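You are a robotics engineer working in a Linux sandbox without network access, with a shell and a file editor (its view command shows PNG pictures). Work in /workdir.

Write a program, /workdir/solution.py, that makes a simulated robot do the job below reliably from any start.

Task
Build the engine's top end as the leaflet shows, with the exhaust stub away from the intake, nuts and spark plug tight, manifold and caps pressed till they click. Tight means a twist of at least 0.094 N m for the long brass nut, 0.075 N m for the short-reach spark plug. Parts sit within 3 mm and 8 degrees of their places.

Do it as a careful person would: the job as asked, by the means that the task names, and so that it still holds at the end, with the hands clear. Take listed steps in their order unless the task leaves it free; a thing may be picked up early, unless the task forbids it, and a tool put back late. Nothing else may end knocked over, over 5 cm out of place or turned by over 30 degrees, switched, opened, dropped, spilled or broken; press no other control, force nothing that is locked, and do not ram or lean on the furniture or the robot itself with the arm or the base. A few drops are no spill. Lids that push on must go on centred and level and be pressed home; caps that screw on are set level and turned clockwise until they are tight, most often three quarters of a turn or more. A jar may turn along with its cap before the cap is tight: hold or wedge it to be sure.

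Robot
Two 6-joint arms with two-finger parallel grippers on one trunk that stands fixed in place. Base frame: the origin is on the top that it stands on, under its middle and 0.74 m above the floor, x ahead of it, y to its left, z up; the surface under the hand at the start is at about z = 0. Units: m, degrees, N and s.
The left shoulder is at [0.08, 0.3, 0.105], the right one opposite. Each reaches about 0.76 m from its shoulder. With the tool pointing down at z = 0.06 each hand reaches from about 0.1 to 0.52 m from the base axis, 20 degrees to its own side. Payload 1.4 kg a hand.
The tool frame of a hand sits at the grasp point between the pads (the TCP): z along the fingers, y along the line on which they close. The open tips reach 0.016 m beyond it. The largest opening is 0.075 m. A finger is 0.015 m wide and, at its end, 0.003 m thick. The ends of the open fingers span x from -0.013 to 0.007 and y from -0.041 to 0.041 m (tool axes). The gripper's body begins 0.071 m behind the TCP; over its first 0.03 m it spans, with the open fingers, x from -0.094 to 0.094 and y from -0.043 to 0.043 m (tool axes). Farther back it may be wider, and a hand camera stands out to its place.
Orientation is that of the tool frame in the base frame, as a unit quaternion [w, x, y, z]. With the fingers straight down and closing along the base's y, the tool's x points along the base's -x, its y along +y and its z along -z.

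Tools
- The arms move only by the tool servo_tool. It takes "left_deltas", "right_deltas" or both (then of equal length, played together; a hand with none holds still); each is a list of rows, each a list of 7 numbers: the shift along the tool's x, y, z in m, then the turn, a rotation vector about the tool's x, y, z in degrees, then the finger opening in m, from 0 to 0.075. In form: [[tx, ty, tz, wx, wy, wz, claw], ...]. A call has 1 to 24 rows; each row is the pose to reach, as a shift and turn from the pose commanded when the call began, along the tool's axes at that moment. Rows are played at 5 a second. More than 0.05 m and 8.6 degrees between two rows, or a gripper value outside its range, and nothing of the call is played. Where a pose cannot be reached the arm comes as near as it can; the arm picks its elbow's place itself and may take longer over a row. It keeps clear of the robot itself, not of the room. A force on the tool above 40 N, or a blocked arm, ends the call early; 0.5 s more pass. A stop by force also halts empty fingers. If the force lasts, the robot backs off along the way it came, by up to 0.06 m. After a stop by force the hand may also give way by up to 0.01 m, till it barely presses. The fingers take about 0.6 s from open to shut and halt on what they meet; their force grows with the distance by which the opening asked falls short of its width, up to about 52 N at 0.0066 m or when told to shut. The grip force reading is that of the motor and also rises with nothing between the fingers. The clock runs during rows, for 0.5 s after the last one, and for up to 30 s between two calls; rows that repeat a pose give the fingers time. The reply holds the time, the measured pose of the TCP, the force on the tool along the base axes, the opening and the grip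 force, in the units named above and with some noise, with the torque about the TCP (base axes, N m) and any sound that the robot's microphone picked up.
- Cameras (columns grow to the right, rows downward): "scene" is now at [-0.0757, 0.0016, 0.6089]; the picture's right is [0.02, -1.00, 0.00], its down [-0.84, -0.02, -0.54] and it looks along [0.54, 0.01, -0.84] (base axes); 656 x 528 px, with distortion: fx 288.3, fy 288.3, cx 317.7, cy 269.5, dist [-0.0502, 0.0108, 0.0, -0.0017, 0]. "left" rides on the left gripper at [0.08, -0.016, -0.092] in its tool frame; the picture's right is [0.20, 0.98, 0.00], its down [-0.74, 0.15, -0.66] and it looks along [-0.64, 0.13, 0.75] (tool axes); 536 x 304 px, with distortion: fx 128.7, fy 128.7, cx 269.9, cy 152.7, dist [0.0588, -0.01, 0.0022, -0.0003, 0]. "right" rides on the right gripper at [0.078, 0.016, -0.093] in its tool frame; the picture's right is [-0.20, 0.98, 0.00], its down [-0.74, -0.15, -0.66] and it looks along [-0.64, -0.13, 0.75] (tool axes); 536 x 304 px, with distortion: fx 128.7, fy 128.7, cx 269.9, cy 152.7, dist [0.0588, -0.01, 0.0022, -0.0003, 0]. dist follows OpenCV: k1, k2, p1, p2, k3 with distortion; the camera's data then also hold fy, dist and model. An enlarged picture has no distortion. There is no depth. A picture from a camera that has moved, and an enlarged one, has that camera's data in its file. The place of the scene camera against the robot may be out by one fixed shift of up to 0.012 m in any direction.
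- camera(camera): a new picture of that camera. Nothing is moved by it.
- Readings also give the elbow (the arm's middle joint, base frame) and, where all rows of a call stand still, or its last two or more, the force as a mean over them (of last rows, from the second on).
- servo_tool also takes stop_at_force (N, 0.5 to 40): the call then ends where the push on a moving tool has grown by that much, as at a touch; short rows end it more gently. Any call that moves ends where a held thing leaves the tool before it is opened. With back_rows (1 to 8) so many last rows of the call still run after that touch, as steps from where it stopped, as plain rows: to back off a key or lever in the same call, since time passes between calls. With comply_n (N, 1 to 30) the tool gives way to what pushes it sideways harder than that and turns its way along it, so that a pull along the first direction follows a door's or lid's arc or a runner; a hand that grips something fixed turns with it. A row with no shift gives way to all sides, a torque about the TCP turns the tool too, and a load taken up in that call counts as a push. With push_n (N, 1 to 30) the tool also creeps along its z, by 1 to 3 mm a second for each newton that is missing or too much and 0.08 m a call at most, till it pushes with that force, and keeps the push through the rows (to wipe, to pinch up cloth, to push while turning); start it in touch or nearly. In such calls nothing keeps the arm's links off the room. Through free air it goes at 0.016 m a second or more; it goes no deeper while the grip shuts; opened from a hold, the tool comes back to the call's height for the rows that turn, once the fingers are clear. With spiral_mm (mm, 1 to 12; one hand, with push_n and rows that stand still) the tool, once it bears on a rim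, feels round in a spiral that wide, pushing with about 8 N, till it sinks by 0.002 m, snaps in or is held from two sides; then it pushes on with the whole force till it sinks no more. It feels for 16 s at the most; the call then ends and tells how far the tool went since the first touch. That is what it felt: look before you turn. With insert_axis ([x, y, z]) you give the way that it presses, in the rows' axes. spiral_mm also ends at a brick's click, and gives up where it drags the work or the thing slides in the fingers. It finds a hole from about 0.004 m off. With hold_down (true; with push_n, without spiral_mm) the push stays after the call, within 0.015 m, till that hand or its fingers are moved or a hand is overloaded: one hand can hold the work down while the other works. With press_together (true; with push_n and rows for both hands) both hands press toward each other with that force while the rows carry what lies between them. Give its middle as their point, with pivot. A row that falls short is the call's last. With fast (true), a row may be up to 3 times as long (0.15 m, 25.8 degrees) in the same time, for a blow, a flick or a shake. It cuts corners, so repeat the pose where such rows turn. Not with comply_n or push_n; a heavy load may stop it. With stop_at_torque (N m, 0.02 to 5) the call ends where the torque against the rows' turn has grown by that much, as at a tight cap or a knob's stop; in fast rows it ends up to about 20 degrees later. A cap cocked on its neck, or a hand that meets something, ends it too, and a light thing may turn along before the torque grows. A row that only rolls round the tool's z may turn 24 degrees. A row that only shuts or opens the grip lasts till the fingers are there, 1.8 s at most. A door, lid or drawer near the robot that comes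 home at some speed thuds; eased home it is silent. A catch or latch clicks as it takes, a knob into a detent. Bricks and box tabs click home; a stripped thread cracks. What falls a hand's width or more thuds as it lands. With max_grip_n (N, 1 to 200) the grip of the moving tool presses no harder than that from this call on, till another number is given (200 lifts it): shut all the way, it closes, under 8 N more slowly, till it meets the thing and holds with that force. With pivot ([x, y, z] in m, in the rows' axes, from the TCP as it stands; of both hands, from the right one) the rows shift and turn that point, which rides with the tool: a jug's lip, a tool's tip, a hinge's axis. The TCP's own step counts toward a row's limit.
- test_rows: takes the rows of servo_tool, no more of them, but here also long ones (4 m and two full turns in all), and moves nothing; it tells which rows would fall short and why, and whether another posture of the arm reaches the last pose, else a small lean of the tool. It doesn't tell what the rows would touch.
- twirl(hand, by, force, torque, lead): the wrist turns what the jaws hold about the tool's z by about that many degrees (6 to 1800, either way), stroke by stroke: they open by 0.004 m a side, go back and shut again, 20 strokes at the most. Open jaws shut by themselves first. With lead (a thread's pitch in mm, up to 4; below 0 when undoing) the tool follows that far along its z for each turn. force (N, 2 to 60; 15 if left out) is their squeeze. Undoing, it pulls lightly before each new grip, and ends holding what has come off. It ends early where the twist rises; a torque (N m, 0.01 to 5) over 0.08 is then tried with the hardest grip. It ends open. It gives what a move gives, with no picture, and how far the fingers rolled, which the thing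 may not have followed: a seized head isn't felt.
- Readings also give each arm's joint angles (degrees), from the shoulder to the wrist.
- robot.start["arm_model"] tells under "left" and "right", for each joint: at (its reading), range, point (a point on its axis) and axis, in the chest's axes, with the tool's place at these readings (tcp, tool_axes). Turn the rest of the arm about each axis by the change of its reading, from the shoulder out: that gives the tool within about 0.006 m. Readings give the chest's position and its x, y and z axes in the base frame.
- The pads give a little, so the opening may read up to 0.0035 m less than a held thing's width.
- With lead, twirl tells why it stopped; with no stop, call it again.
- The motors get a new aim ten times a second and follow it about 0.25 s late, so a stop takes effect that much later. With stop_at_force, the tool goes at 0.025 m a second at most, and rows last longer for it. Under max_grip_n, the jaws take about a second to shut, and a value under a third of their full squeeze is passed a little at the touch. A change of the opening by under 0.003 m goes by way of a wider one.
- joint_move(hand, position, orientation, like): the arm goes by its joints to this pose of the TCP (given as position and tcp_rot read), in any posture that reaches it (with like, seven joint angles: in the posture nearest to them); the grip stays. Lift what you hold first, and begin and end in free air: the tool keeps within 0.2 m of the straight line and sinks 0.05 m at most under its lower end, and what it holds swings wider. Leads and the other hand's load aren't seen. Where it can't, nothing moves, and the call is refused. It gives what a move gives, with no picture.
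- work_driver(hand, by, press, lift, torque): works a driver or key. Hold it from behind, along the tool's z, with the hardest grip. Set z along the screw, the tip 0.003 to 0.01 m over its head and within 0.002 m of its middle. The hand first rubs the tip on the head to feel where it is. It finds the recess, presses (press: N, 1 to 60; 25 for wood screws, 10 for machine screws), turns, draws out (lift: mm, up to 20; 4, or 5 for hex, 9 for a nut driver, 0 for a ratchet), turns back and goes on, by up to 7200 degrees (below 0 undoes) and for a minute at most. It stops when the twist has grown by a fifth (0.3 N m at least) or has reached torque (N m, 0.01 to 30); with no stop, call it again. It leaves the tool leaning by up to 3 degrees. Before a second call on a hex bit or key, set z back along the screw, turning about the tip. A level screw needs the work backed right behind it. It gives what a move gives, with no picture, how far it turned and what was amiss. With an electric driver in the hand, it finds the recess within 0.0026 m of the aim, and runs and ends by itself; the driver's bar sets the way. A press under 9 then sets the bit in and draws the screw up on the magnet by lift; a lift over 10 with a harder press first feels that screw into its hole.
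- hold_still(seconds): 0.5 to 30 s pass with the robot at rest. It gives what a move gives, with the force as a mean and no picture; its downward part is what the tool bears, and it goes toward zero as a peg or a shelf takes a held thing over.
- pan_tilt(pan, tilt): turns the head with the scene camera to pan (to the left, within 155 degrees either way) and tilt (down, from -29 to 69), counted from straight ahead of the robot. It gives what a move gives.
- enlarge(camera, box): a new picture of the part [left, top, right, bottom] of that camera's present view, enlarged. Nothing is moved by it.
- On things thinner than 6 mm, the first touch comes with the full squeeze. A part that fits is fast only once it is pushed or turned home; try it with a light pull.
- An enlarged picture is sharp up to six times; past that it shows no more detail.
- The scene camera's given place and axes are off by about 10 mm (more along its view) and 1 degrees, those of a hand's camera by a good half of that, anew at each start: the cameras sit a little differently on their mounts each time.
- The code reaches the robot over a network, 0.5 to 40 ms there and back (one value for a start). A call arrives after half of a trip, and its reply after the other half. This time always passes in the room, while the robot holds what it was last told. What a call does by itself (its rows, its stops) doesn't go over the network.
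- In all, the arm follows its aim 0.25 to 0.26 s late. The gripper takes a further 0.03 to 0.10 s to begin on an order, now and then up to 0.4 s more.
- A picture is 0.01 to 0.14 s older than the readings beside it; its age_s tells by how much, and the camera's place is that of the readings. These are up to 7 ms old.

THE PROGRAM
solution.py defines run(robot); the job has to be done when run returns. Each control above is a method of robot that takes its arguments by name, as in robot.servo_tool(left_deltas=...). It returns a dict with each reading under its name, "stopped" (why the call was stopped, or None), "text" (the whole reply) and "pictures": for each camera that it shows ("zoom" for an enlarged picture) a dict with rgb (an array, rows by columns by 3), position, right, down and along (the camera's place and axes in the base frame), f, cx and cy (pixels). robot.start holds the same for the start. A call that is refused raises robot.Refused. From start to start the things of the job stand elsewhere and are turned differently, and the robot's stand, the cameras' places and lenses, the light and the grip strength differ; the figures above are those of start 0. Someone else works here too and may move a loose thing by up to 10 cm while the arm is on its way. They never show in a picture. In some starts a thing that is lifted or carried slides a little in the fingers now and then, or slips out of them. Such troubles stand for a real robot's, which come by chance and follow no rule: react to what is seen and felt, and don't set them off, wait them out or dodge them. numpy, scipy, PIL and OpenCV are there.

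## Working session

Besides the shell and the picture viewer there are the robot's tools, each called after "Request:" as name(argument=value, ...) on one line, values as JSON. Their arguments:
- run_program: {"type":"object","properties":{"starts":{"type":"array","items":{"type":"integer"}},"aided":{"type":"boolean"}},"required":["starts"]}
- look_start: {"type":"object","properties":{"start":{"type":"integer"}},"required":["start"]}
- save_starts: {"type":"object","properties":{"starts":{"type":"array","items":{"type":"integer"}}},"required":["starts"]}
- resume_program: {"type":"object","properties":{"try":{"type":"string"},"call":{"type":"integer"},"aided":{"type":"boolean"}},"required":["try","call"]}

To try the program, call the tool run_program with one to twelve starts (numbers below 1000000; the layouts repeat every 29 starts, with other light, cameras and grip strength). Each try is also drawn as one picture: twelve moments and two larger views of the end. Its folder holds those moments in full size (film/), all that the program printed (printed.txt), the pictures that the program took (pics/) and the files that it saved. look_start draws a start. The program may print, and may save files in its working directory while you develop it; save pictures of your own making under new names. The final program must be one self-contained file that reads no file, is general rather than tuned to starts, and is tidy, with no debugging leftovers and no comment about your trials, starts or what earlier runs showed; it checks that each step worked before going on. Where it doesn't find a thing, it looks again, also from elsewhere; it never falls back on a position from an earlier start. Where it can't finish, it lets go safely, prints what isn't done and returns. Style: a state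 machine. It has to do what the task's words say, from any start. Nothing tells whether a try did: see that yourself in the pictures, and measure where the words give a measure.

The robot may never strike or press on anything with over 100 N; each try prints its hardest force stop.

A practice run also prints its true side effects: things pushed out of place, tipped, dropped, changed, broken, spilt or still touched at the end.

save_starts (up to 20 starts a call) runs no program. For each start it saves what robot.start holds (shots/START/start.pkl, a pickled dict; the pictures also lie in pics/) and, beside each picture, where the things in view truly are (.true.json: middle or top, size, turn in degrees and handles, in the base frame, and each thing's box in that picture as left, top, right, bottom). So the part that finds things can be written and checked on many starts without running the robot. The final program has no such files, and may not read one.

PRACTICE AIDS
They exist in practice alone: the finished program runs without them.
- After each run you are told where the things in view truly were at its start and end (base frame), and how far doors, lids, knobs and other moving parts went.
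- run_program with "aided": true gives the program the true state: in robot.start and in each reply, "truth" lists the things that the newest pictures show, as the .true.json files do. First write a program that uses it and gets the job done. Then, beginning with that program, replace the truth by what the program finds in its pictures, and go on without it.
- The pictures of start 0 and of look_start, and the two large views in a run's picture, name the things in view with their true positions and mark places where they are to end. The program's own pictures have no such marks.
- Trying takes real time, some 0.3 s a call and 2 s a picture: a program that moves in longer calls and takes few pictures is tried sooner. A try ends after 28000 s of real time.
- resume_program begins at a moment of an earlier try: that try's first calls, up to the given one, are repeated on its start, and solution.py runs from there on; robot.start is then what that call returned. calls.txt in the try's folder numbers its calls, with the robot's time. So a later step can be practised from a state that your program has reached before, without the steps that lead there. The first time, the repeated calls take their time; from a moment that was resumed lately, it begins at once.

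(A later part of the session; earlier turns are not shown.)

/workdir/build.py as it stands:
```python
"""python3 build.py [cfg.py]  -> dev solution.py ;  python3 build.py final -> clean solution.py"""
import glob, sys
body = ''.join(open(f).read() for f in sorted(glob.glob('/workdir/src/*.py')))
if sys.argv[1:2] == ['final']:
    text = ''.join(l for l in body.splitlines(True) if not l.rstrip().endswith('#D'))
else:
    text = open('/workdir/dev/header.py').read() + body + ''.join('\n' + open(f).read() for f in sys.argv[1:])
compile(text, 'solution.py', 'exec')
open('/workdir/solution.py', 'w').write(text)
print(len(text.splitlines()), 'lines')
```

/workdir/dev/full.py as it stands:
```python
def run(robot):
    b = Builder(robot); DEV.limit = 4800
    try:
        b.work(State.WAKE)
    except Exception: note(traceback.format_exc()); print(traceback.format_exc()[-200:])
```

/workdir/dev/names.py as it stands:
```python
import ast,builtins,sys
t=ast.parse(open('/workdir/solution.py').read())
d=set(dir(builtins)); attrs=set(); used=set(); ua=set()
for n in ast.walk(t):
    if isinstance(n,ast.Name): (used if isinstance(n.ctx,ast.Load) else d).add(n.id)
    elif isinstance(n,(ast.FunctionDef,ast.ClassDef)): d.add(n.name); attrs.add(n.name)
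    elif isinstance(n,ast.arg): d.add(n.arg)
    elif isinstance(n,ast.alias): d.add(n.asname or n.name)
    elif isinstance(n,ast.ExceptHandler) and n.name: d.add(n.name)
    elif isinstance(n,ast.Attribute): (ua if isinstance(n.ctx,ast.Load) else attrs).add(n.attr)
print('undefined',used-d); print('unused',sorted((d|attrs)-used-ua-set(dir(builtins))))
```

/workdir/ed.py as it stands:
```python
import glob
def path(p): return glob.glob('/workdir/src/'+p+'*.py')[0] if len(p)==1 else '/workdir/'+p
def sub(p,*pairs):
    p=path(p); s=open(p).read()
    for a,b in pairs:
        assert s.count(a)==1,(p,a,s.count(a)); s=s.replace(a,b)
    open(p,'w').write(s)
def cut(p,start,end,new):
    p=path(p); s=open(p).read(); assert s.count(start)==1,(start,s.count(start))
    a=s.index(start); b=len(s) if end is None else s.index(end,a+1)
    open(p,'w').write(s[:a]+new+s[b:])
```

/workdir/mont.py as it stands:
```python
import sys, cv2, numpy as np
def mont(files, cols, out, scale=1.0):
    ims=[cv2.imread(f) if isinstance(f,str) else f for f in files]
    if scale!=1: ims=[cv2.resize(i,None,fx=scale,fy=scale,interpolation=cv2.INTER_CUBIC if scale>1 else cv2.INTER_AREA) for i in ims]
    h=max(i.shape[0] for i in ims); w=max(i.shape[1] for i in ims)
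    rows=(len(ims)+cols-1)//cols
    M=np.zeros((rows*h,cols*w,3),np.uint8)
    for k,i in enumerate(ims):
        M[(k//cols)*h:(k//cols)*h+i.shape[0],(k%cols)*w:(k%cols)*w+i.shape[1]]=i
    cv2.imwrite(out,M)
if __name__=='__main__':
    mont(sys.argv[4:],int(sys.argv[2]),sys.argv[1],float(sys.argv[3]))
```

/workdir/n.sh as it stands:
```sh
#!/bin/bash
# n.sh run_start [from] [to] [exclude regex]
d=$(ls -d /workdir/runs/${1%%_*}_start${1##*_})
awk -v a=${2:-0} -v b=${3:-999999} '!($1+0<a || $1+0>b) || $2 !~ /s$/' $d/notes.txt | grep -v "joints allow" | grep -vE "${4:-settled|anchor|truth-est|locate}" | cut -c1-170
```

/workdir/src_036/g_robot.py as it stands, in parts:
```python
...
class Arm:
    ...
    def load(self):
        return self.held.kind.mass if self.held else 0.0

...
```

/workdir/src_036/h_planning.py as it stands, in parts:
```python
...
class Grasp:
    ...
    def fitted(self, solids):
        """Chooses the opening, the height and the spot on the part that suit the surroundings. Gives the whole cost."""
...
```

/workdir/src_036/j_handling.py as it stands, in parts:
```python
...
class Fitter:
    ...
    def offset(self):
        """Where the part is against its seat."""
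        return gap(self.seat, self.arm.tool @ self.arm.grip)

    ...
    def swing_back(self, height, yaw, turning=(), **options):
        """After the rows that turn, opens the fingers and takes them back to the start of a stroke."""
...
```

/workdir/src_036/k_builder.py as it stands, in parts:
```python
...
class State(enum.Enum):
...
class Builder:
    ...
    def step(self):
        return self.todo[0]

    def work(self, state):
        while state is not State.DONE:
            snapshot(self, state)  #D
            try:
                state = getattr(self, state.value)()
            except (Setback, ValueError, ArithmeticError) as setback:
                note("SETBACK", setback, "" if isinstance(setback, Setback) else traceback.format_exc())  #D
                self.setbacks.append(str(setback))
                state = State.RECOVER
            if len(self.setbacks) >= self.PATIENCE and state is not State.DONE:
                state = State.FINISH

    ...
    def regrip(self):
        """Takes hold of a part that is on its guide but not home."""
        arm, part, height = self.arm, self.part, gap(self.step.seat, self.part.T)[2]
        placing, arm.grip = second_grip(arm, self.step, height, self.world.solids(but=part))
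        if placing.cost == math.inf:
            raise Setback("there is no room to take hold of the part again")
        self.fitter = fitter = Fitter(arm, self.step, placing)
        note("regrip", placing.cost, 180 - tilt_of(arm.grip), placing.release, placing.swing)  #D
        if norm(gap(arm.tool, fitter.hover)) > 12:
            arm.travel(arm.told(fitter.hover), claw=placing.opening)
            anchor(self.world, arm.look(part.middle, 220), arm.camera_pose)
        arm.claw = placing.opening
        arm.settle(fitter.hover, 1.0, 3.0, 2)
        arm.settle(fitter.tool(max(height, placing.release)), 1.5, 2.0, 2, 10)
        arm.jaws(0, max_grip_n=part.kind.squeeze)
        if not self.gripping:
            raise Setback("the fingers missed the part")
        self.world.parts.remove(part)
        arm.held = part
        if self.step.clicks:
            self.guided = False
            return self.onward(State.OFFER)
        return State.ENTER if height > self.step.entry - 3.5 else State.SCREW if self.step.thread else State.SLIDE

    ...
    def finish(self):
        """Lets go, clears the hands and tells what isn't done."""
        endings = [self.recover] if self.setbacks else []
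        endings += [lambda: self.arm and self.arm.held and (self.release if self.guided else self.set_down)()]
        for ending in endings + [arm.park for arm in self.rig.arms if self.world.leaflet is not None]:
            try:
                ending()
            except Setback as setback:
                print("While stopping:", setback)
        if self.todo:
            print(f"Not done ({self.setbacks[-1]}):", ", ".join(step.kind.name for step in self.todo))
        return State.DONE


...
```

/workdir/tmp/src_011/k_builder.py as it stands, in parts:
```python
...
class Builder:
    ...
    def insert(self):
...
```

```bash
cd /workdir && ls runs/035_start38/pics | sed -n 1,400p | grep -E "^(65[7-9]|66[0-9]|67[0-9]|68[0-3])" | head -30; cat mk.py; ./n.sh 035_38 655 684 "zzz" | cut -c1-200
```

```text
660_zoom.json
660_zoom.png
661_zoom.json
661_zoom.png
663_zoom.json
663_zoom.png
664_zoom.json
664_zoom.png
665_zoom.json
665_zoom.png
import sys,glob
from mont import mont
run,cols,scale=sys.argv[1:4]; a,b=run.split('_')
mont([f'/workdir/marks/{a}_start{b}/{int(n):04d}.jpg' for n in sys.argv[4:]],int(cols),'/workdir/tmp/a.png',float(scale))
656 1333s anchor 0.76 280 [0.19 0.06 -0.22 0.05 0.02 0.09] surprise 1.12
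656 1333s check nut 0.63 [0.65 0.38 0.77] [0.51 -0.06 -0.17 -0.12 -0.14 -21.0] home 0.63
656 1333s FITTED nut
656 1333s == CHOOSE spark plug
656 1333s plan 30.28 right 5 spare 14 shallow 4 slide 0 lift -60.1 bite 4.3 tips 34.9 False [-253.8 -263.1 48.6] 0.00
656 1333s == APPROACH spark plug
659 1348s refind spark plug 0.35 [5.42 -5.01 0.39] z 14.73 tilt 4.02 unrest 10.00
661 1351s refind spark plug 0.38 [4.69 -5.68 0.82] z 15.21 tilt 3.16 unrest 10.00
661 1351s plan 32.02 right 20 spare 14 shallow 4 slide 0 lift -61.1 bite 3.6 tips 28.1 False [-249.1 -268.8 49.5] 0.00
661 1351s == TAKE spark plug
662 1357s settled 1 [-0.51 0.55 -0.73] trim [0.00 0.00 0.00]
663 1358s settled 1 [-0.22 0.57 -1.35] trim [0.00 0.00 0.00]
664 1359s closed 10.50 [-0.00 -0.57 1.10 -0.27 0.05 0.40]
667 1363s SETBACK what the fingers hold doesn't come up
667 1363s == RECOVER spark plug
668 1365s == CHOOSE spark plug
668 1365s plan 34.36 right 20 spare 14 shallow 4 slide 0 lift -61.1 bite 3.6 tips 28.1 False [-249.1 -268.8 49.5] 0.00
668 1365s == APPROACH spark plug
671 1376s refind spark plug 0.44 [0.08 -0.00 -1.02] z 14.28 tilt 1.91 unrest 10.00
671 1376s plan 33.35 right 15 spare 14 shallow 4 slide 0 lift -60.4 bite 3.8 tips 28.9 False [-249.0 -268.8 48.4] 0.00
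671 1376s == TAKE spark plug
673 1383s settled 2 [-0.13 0.43 -1.00] trim [0.94 0.33 -1.18]
674 1384s settled 1 [-0.29 -0.46 0.18] trim [0.94 0.33 -1.18]
675 1385s closed 10.50 [0.55 -0.84 -0.16 -0.23 -0.05 0.56]
678 1389s SETBACK what the fingers hold doesn't come up
678 1389s == RECOVER spark plug
679 1390s == CHOOSE spark plug
679 1390s plan 34.96 right 5 spare 14 shallow 4 slide 0 lift -60.8 bite 4.2 tips 37.7 False [-249.0 -268.8 48.4] 0.00
679 1390s == APPROACH spark plug
681 1402s anchor 0.37 47 [0.39 0.01 0.14 0.15 -0.15 0.03] surprise 1.95
681 1402s refind spark plug 0.24 [1.84 0.43 -0.52] z 13.64 tilt 3.72 unrest 10.00
683 1404s refind spark plug 0.36 [0.63 0.04 0.34] z 14.53 tilt 3.16 unrest 10.00
683 1404s SETBACK the part isn't where it was seen
683 1404s == RECOVER spark plug
683 1404s == SURVEY spark plug
```

```bash
cd /workdir && cat src/g_robot.py
```

```text
# ---------------------------------------------------------------- the robot

PARKED = np.array([0.0, -45, 25, 35, 0, 0])
READY = np.array([0.0, -5, 0, 70, 0, 0])


class Setback(Exception):
    """A move or a check didn't come out as meant."""


class Rig:
    """The robot with its latest readings, its two arms and its scene camera."""

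    def __init__(self, robot, world):
        self.robot, self.world, self.readings = robot, world, robot.start
        self.lenses = {name: View(picture) for name, picture in robot.start["pictures"].items()}
        self.heard = []
        self.arms = [Arm(self, hand) for hand in SIDE]

    def call(self, name, **arguments):
        try:
            reply = getattr(self.robot, name)(**arguments)
        except self.robot.Refused as refusal:
            raise Setback(f"{name} was refused: {refusal}") from refusal
        called(name, arguments, reply)  #D
        if "time" in reply:
            self.readings = reply
        self.heard += re.findall("[a-z]+", str(reply.get("heard", "")))
        return reply

    def enlarge(self, camera, pixel, f):
        """A picture with about that focal length round a pixel of the camera's whole view."""
        lens = self.lenses[camera]
        size = np.array([lens.width, lens.height], float)
        half = size / 2 / min(max(f / lens.f, 1.0), 6.0)
        middle = np.clip(pixel, half, size - half)
        box = np.r_[middle - half, middle + half].tolist()
        view = View(self.call("enlarge", camera=camera, box=box)["pictures"]["zoom"])
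        view.number = DEV.n  #D
        return view

    def park(self):
        for arm in self.arms:
            arm.park()

    def onlookers(self, arm, point, reach):
        """Pictures of what is within reach of a point of the engine from the scene camera and from the idle hand."""
        views = [self.scene(self.scene_pixel(point), 2200)]
        anchor(self.world, views[0], self.head_pose)
        arm.other.watch()
        views.append(arm.other.look(point, 38000 / reach))
        return views

    def stands(self):
        base = self.world.base
        return [(POLE, base)] + [(PEDESTAL, base @ shift(*foot(hand)[:2])) for hand in SIDE]

    def head_pose(self):
        return self.world.base @ self.world.calibration.head(self.lenses["scene"].read)

    def scene(self, pixel, f):
        view = self.enlarge("scene", pixel, f)
        view.T = self.head_pose()
        view.near = self.stands() + [body for arm in self.arms for body in arm.bodies()]
        return view

    def scene_pixel(self, point):
        return self.lenses["scene"].pixels(apply(inv(self.head_pose()), point))


class Arm:
    """One arm: its readings, the pose that it was last told, its camera and the part in its fingers."""

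    def __init__(self, rig, hand):
        self.rig, self.hand, self.world = rig, hand, rig.world
        self.q = self.aim = self.sent = joints(hand, self._read())
        self.adrift = self.watching = False
        self.claw, self.trim = self.opening, np.zeros(3)
        self.given_mount = self.mount = inv(self._read()) @ rig.lenses[hand].read
        self.held = self.grip = None

    def _read(self):
        w, *v = self.rig.readings[self.hand + "_tcp_rot"]
        R = rot(unit(np.array(v, float)) * 2 * math.degrees(math.atan2(norm(v), w)))
        return pose(R, 1000 * np.array(self.rig.readings[self.hand + "_position"]))

    def _arrive(self, T, aims):
        q = joints(self.hand, T)
        self.world.calibration.moved(self.hand, aims + np.linspace(self.q - aims[0], q - aims[-1], len(aims)))
        self.q = q

    @property
    def other(self):
        return next(arm for arm in self.rig.arms if arm is not self)

    @property
    def opening(self):
        return 1000 * self.rig.readings[self.hand + "_grip_width"]

    @property
    def load(self):
        return self.held.kind.mass if self.held else 0.0

    @property
    def carried(self):
        return apply(self.grip, self.held.kind.skin) if self.held else None

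    def frames(self, q):
        return self.world.calibration.frames(self.hand, q, self.load)

    def reading(self, T):
        return self.world.calibration.reading(self.hand, T, self.load)

    @property
    def tool(self):
        return self.frames(self.q)[-1]

    def camera_pose(self):
        return self.tool @ self.mount

    def bodies(self):
        frames = self.frames(self.q)
        return [(LIMB, frames[1]), (LIMB, frames[2] @ turn(1, 76)), (WRIST, frames[-1]),
                (LENS, frames[-1] @ self.mount), (fingers(self.opening), frames[-1]),
                *([(self.held.kind.shape, frames[-1] @ self.grip)] if self.held else [])]

    def look(self, point, f):
        pixel = self.rig.lenses[self.hand].pixels(apply(inv(self.camera_pose()), point))
        view = self.rig.enlarge(self.hand, pixel, f)
        self._arrive(view.read @ inv(self.given_mount), [self.aim] * 2)
        view.T, view.wood = self.camera_pose(), self.rig.lenses[self.hand].wood
        own = [body for body in self.bodies() if body[0] not in (WRIST, LENS)]
        view.near = self.rig.stands() + self.other.bodies() + own
        return view

    # -- moving

    def deflection(self, q, weight):
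        """How far a weight (kg) in the hand bends the soft joints."""
        frames = chain(self.hand, q)
        return np.degrees((burden(frames, weight) - burden(frames, 0)) / STIFFNESS)

    def _deltas(self, path, claws):
        """The rows for readings, with turns that run on steadily past half a turn."""
        back, rows, turned = inv(chain(self.hand, self.sent)[-1]), [], np.zeros(3)
        for q, claw in zip(path, claws):
            D = back @ chain(self.hand, q)[-1]
            turned = min(rotvec(D), rotvec(D) - 360 * unit(rotvec(D)), key=lambda each: norm(each - turned))
            rows.append(np.r_[D[:3, 3] / 1000, turned, np.clip(claw / 1000, 0, 0.075)].tolist())
        return {self.hand + "_deltas": rows}

    def play(self, path, claws=None, **options):
        """Sends joint readings as rows, and raises a setback where the robot stops short."""
        claws, self.watching = [self.claw] * len(path) if claws is None else claws, False
        for first in range(0, len(path), 24):
            aims = [self.aim, *path[first:first + 24]]
            braced = [clipped(q - self.deflection(q, self.load)) for q in aims[1:]]
            deltas = self._deltas(braced, claws[first:])
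            self.aim, self.sent, self.claw = aims[-1], braced[-1], claws[first + len(braced) - 1]
            try:
                reply = self.rig.call("servo_tool", **deltas, **options)
                self._arrive(self._read(), aims)
                if reply["stopped"] or "out of reach" in reply["text"]:
                    raise Setback(reply["stopped"] or "a pose is out of reach")
            except Setback:
                self.steady()
                raise

    def steady(self):
        """Tells the robot to stay where it is, so that what it aims at is known again after a stop."""
        self.aim = self.sent = self.q
        T = chain(self.hand, self.q)[-1]
        half = math.radians(norm(rotvec(T))) / 2
        try:
            self.rig.call("joint_move", hand=self.hand, position=(T[:3, 3] / 1000).tolist(),
                          orientation=[math.cos(half), *(math.sin(half) * unit(rotvec(T))).tolist()])
            self._arrive(self._read(), [self.aim] * 2)
            self.adrift = False
        except Setback as setback:
            note("not steadied", setback)  #D
            self.adrift = True

    def rows(self, corners, step, swing=7.6):
        """Readings that lead from the present aim through the corners in steps that one row can take."""
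        path = []
        for a, b in zip([self.aim, *corners], corners):
            poses = [chain(self.hand, a + share * (b - a))[-1] for share in np.linspace(0, 1, 11)]
            moves = np.array([gap(A, B) for A, B in zip(poses, poses[1:])])
            size = max(np.linalg.norm(moves[:, :3], axis=1).max() / step, np.linalg.norm(moves[:, 3:], axis=1).max() / swing)
            count = int(10 * size) + 1
            path += [a + (b - a) * (k + 1) / count for k in range(count)]
        return path

    def travel(self, goal, claw=None):
        """Goes to joint readings by a way that is clear of everything."""
        if self.adrift:
            self.steady()
        if claw is not None and claw < self.opening - 3 and berth(self.hand, goal, self.opening) < 30:
            self.jaws(claw)
        alone = not self.other.watching or goal is PARKED
        corners = route(self, goal, alone)
        if not corners and not alone:
            self.other.park()
            corners = route(self, goal, True)
        if not corners:
            raise Setback("there is no clear way")
        path = self.rows(corners, 45.0)
        last = path[-2] if len(path) > 1 else self.aim
        self.claw, self.trim = self.claw if claw is None else claw, np.zeros(3)
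        self.play(path[:-1] + [0.4 * last + 0.6 * goal, 0.1 * last + 0.9 * goal, goal])
        if norm(gap(self.tool, self.frames(goal)[-1])[:3]) > 15:
            self.steady()
            raise Setback("the arm didn't get where it was sent")

    def told(self, T):
        """The readings to ask for so that the tool comes to a pose."""
        q = self.reading(shift(*self.trim) @ T)
        if leeway(q) < -4:
            raise Setback("a pose is out of reach")
        return clipped(q)

    def bearing(self, T, force):
        """The readings to ask for so that the tool, held up at a pose, presses down with that force (N)."""
        q = self.told(T)
        return q + self.deflection(q, force / 9.81)

    def move(self, T, step=20.0, **options):
        """Goes straight to a pose, slowing toward the end. Gives what is left of the way."""
        start = shift(*-self.trim) @ self.frames(self.aim)[-1]
        way = gap(start, T)
        count = int(max(norm(way[:3]) / step, norm(way[3:]) / 5) + 1.4)
        shares = 1 - np.linspace(1, 0, count + 1)[1:] ** 1.5
        self.play([self.told(nudged(start, share * way)) for share in shares], **options)
        return gap(self.tool, T)[:3]

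    def settle(self, T, sideways=0.6, upright=1.0, tries=5, step=20.0):
        """Goes to a pose in free air and makes up for the joints' friction."""
        for _ in range(tries):
            left = self.move(T, step)
            if norm(left[:2]) < sideways and abs(left[2]) < upright:
                break
            self.trim = np.clip(self.trim + 0.7 * left, -8, 8)
        note("settled", _ + 1, left, "trim", self.trim)  #D
        return left

    def jaws(self, opening, **options):
        self.play([self.aim] * 2, [opening] * 2, **options)

    def park(self):
        if np.abs(self.aim - PARKED).max() > 3:
            self.travel(PARKED)

    def make_way(self, point):
        """Folds the arm away, unless it is watching the engine from well beside that point."""
        if not self.watching or SIDE[self.hand] * (self.tool[1, 3] - point[1]) < 190:
            self.park()

    def watch(self):
        """Holds the camera beside the engine."""
        if not self.watching:
            side = SIDE[self.hand]
            self.travel(self.told(shift(40, 240 * side - 20, 170) @ turn(2, -50 * side) @ turn(1, -45) @ DOWN), 20)
            anchor(self.world, self.look((0, -15, 90), 330), self.camera_pose)
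            self.watching = True
```

```bash
cd /workdir && cat > tmp/e36.py <<'EOF'
from ed import *
sub('k',
("""                self.setbacks.append(str(setback))
                state = State.RECOVER""",
"""                print(f"Setback in {state.name} with {len(self.todo)} parts to go: {setback}")
                self.setbacks.append(str(setback))
                state = State.RECOVER"""),
("""        return State.ENTER if height > self.step.entry - 3.5 else State.SCREW if self.step.thread else State.SLIDE""",
"""        if self.step.thread and height < 1:
            fitter.swing_back(0, fitter.offset[5])
            return State.TIGHTEN
        return State.ENTER if height > self.step.entry - 3.5 else State.SCREW if self.step.thread else State.SLIDE"""),
("""            print(f"Not done ({self.setbacks[-1]}):", ", ".join(step.kind.name for step in self.todo))
""",
"""            print("Not fitted:", ", ".join(step.kind.name for step in self.todo))
            print("In the way:", "; ".join(dict.fromkeys(self.setbacks)))
        else:
            print("All parts are fitted.")
"""))
EOF
PYTHONPATH=. python3 tmp/e36.py; python3 - <<'EOF'
import sys; sys.path.insert(0,'/workdir')
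from mont import mont
mont([f'/workdir/runs/035_start38/pics/{n}_zoom.png' for n in (660,661,663,665)],2,'/workdir/tmp/a.png',0.9)
EOF
ls runs/035_start38/pics | tail -50 | tr '\n' ' '; ls runs | grep -E "start(9|10|38|39)$"
```

```text
740_zoom.json 740_zoom.png 741_zoom.json 741_zoom.png 742_zoom.json 742_zoom.png 743_zoom.json 743_zoom.png 745_zoom.json 745_zoom.png 746_zoom.json 746_zoom.png 747_zoom.json 747_zoom.png 750_zoom.json 750_zoom.png 751_zoom.json 751_zoom.png 752_zoom.json 752_zoom.png 754_zoom.json 754_zoom.png 758_zoom.json 758_zoom.png 759_zoom.json 759_zoom.png 760_zoom.json 760_zoom.png 762_zoom.json 762_zoom.png 765_zoom.json 765_zoom.png 768_zoom.json 768_zoom.png 769_zoom.json 769_zoom.png 772_zoom.json 772_zoom.png 773_zoom.json 773_zoom.png 776_zoom.json 776_zoom.png 777_zoom.json 777_zoom.png 778_zoom.json 778_zoom.png 781_zoom.json 781_zoom.png 785_zoom.json 785_zoom.png 006_start10
006_start9
012_start9
013_start9
015_start10
015_start9
020_start10
020_start9
022_start10
022_start38
022_start9
025_start10
025_start38
025_start39
025_start9
026_start38
027_start38
028_start9
029_start38
035_start38
```

View /workdir/tmp/a.png

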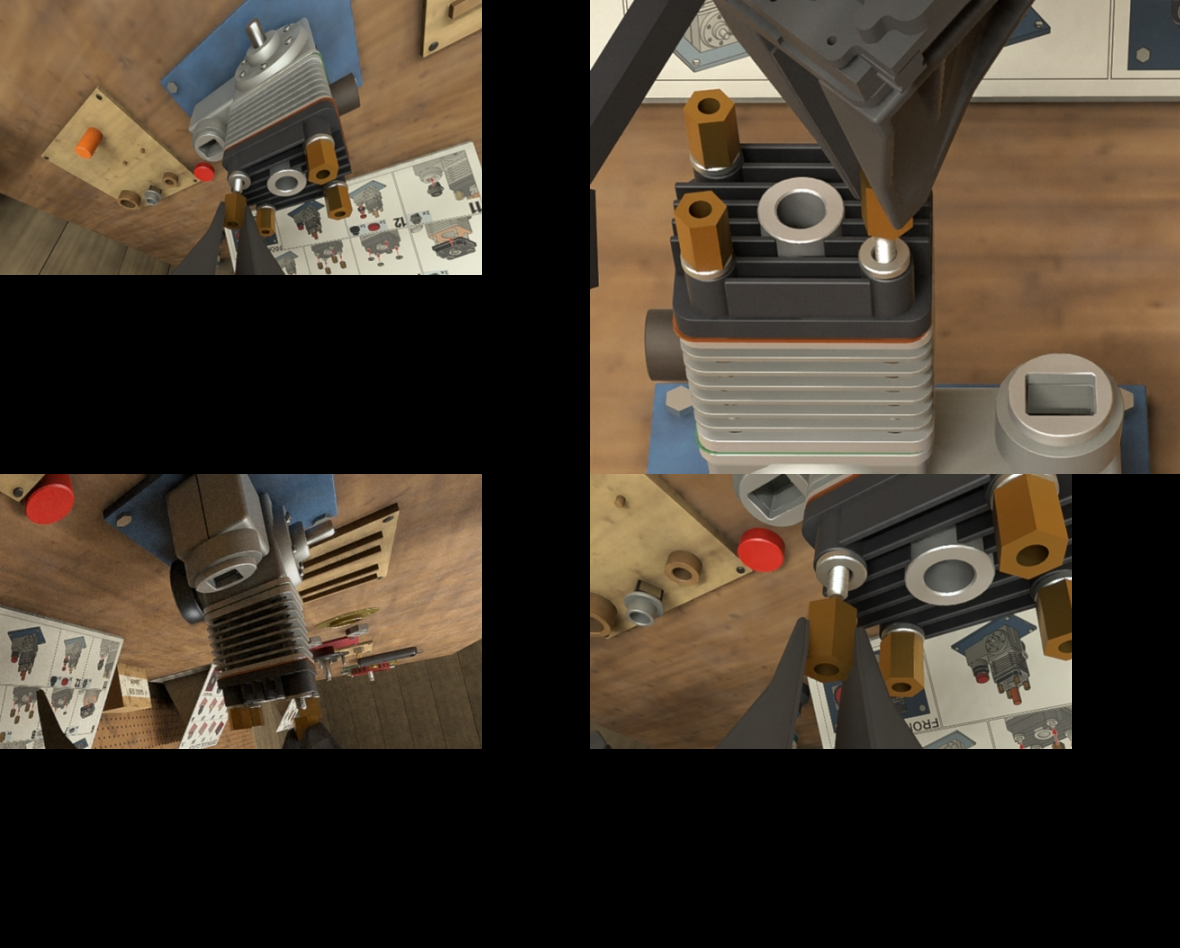

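```bash
cd /workdir && python3 mk.py 035_38 2 1.0 65 659 671 683; python3 - <<'EOF'
import json,glob
for s in (9,10):
    for f in glob.glob(f'/workdir/shots/{s}/pics/*scene*.true.json'):
        d=json.load(open(f))
        d=d if isinstance(d,list) else d.get('things',d)
        for t in d:
            if 'plug' in str(t)[:80]: print(s,t)
EOF
```

```text
9 {'name': 'short-reach spark plug', 'centre': [0.054, -0.207, 0.048], 'size': [0.021, 0.024, 0.068], 'yaw': 14.0, 'tilt': 4, 'foot_top_z': [0.013, 0.083], 'box': [418, 365, 436, 381]}
10 {'name': 'short-reach spark plug', 'centre': [0.063, -0.206, 0.048], 'size': [0.021, 0.024, 0.068], 'yaw': 89.0, 'tilt': 3, 'foot_top_z': [0.014, 0.083], 'box': [443, 356, 461, 374]}
```

View /workdir/tmp/a.png

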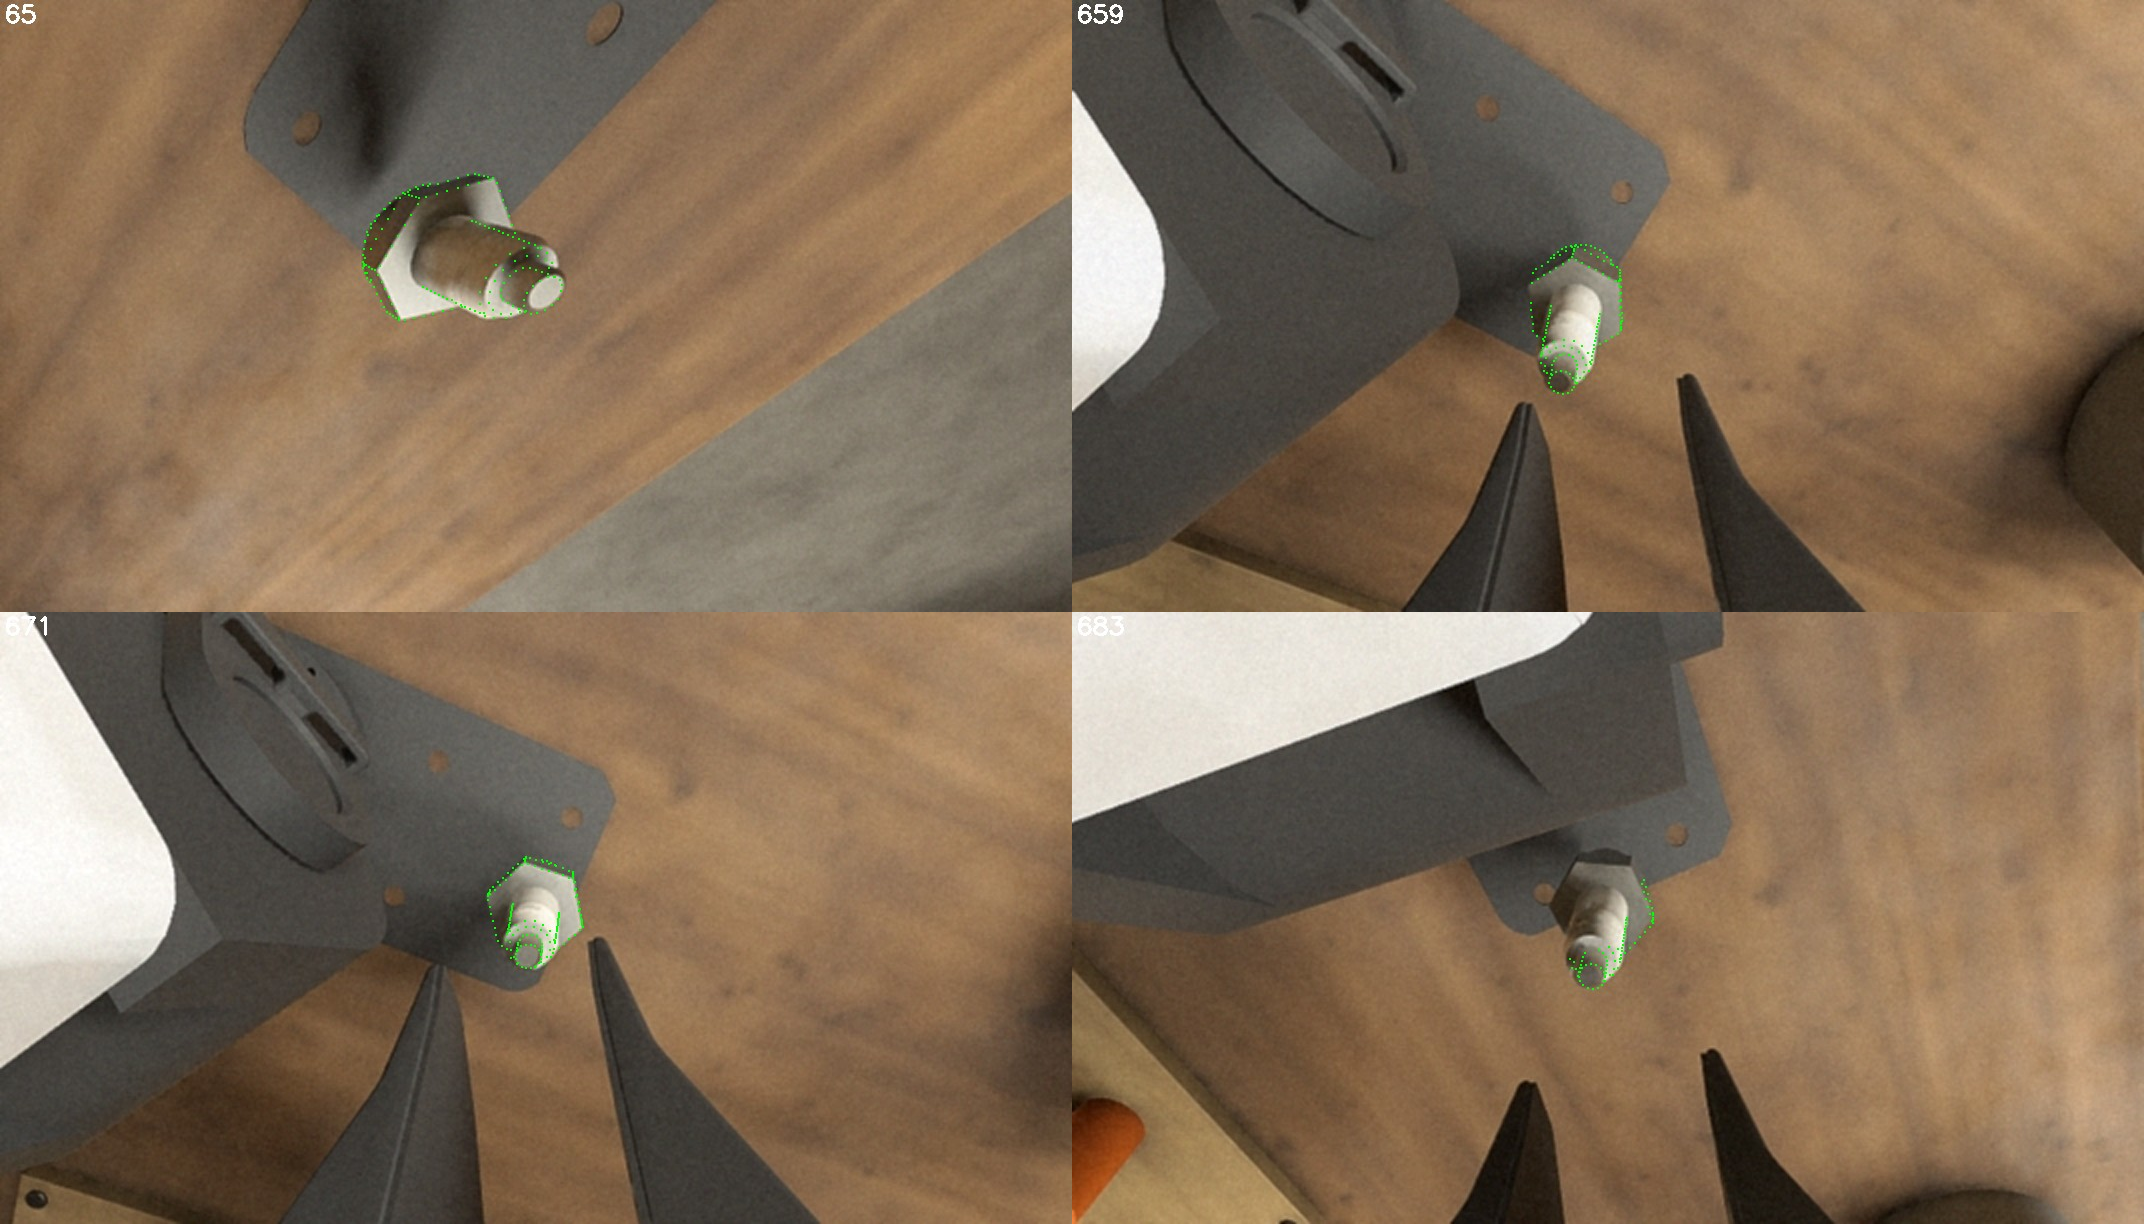

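```bash
cd /workdir && python3 build.py dev/full.py && python3 dev/names.py | head -1 && python3 -c "import solution" && diff -r src src_036
```

```text
2838 lines
undefined set()
diff -r src/k_builder.py src_036/k_builder.py
54d53
<                 print(f"Setback in {state.name} with {len(self.todo)} parts to go: {setback}")
409,411d407
<         if self.step.thread and height < 1:
<             fitter.swing_back(0, fitter.offset[5])
<             return State.TIGHTEN
449,452c445
<             print("Not fitted:", ", ".join(step.kind.name for step in self.todo))
<             print("In the way:", "; ".join(dict.fromkeys(self.setbacks)))
<         else:
<             print("All parts are fitted.")
---
>             print(f"Not done ({self.setbacks[-1]}):", ", ".join(step.kind.name for step in self.todo))
```

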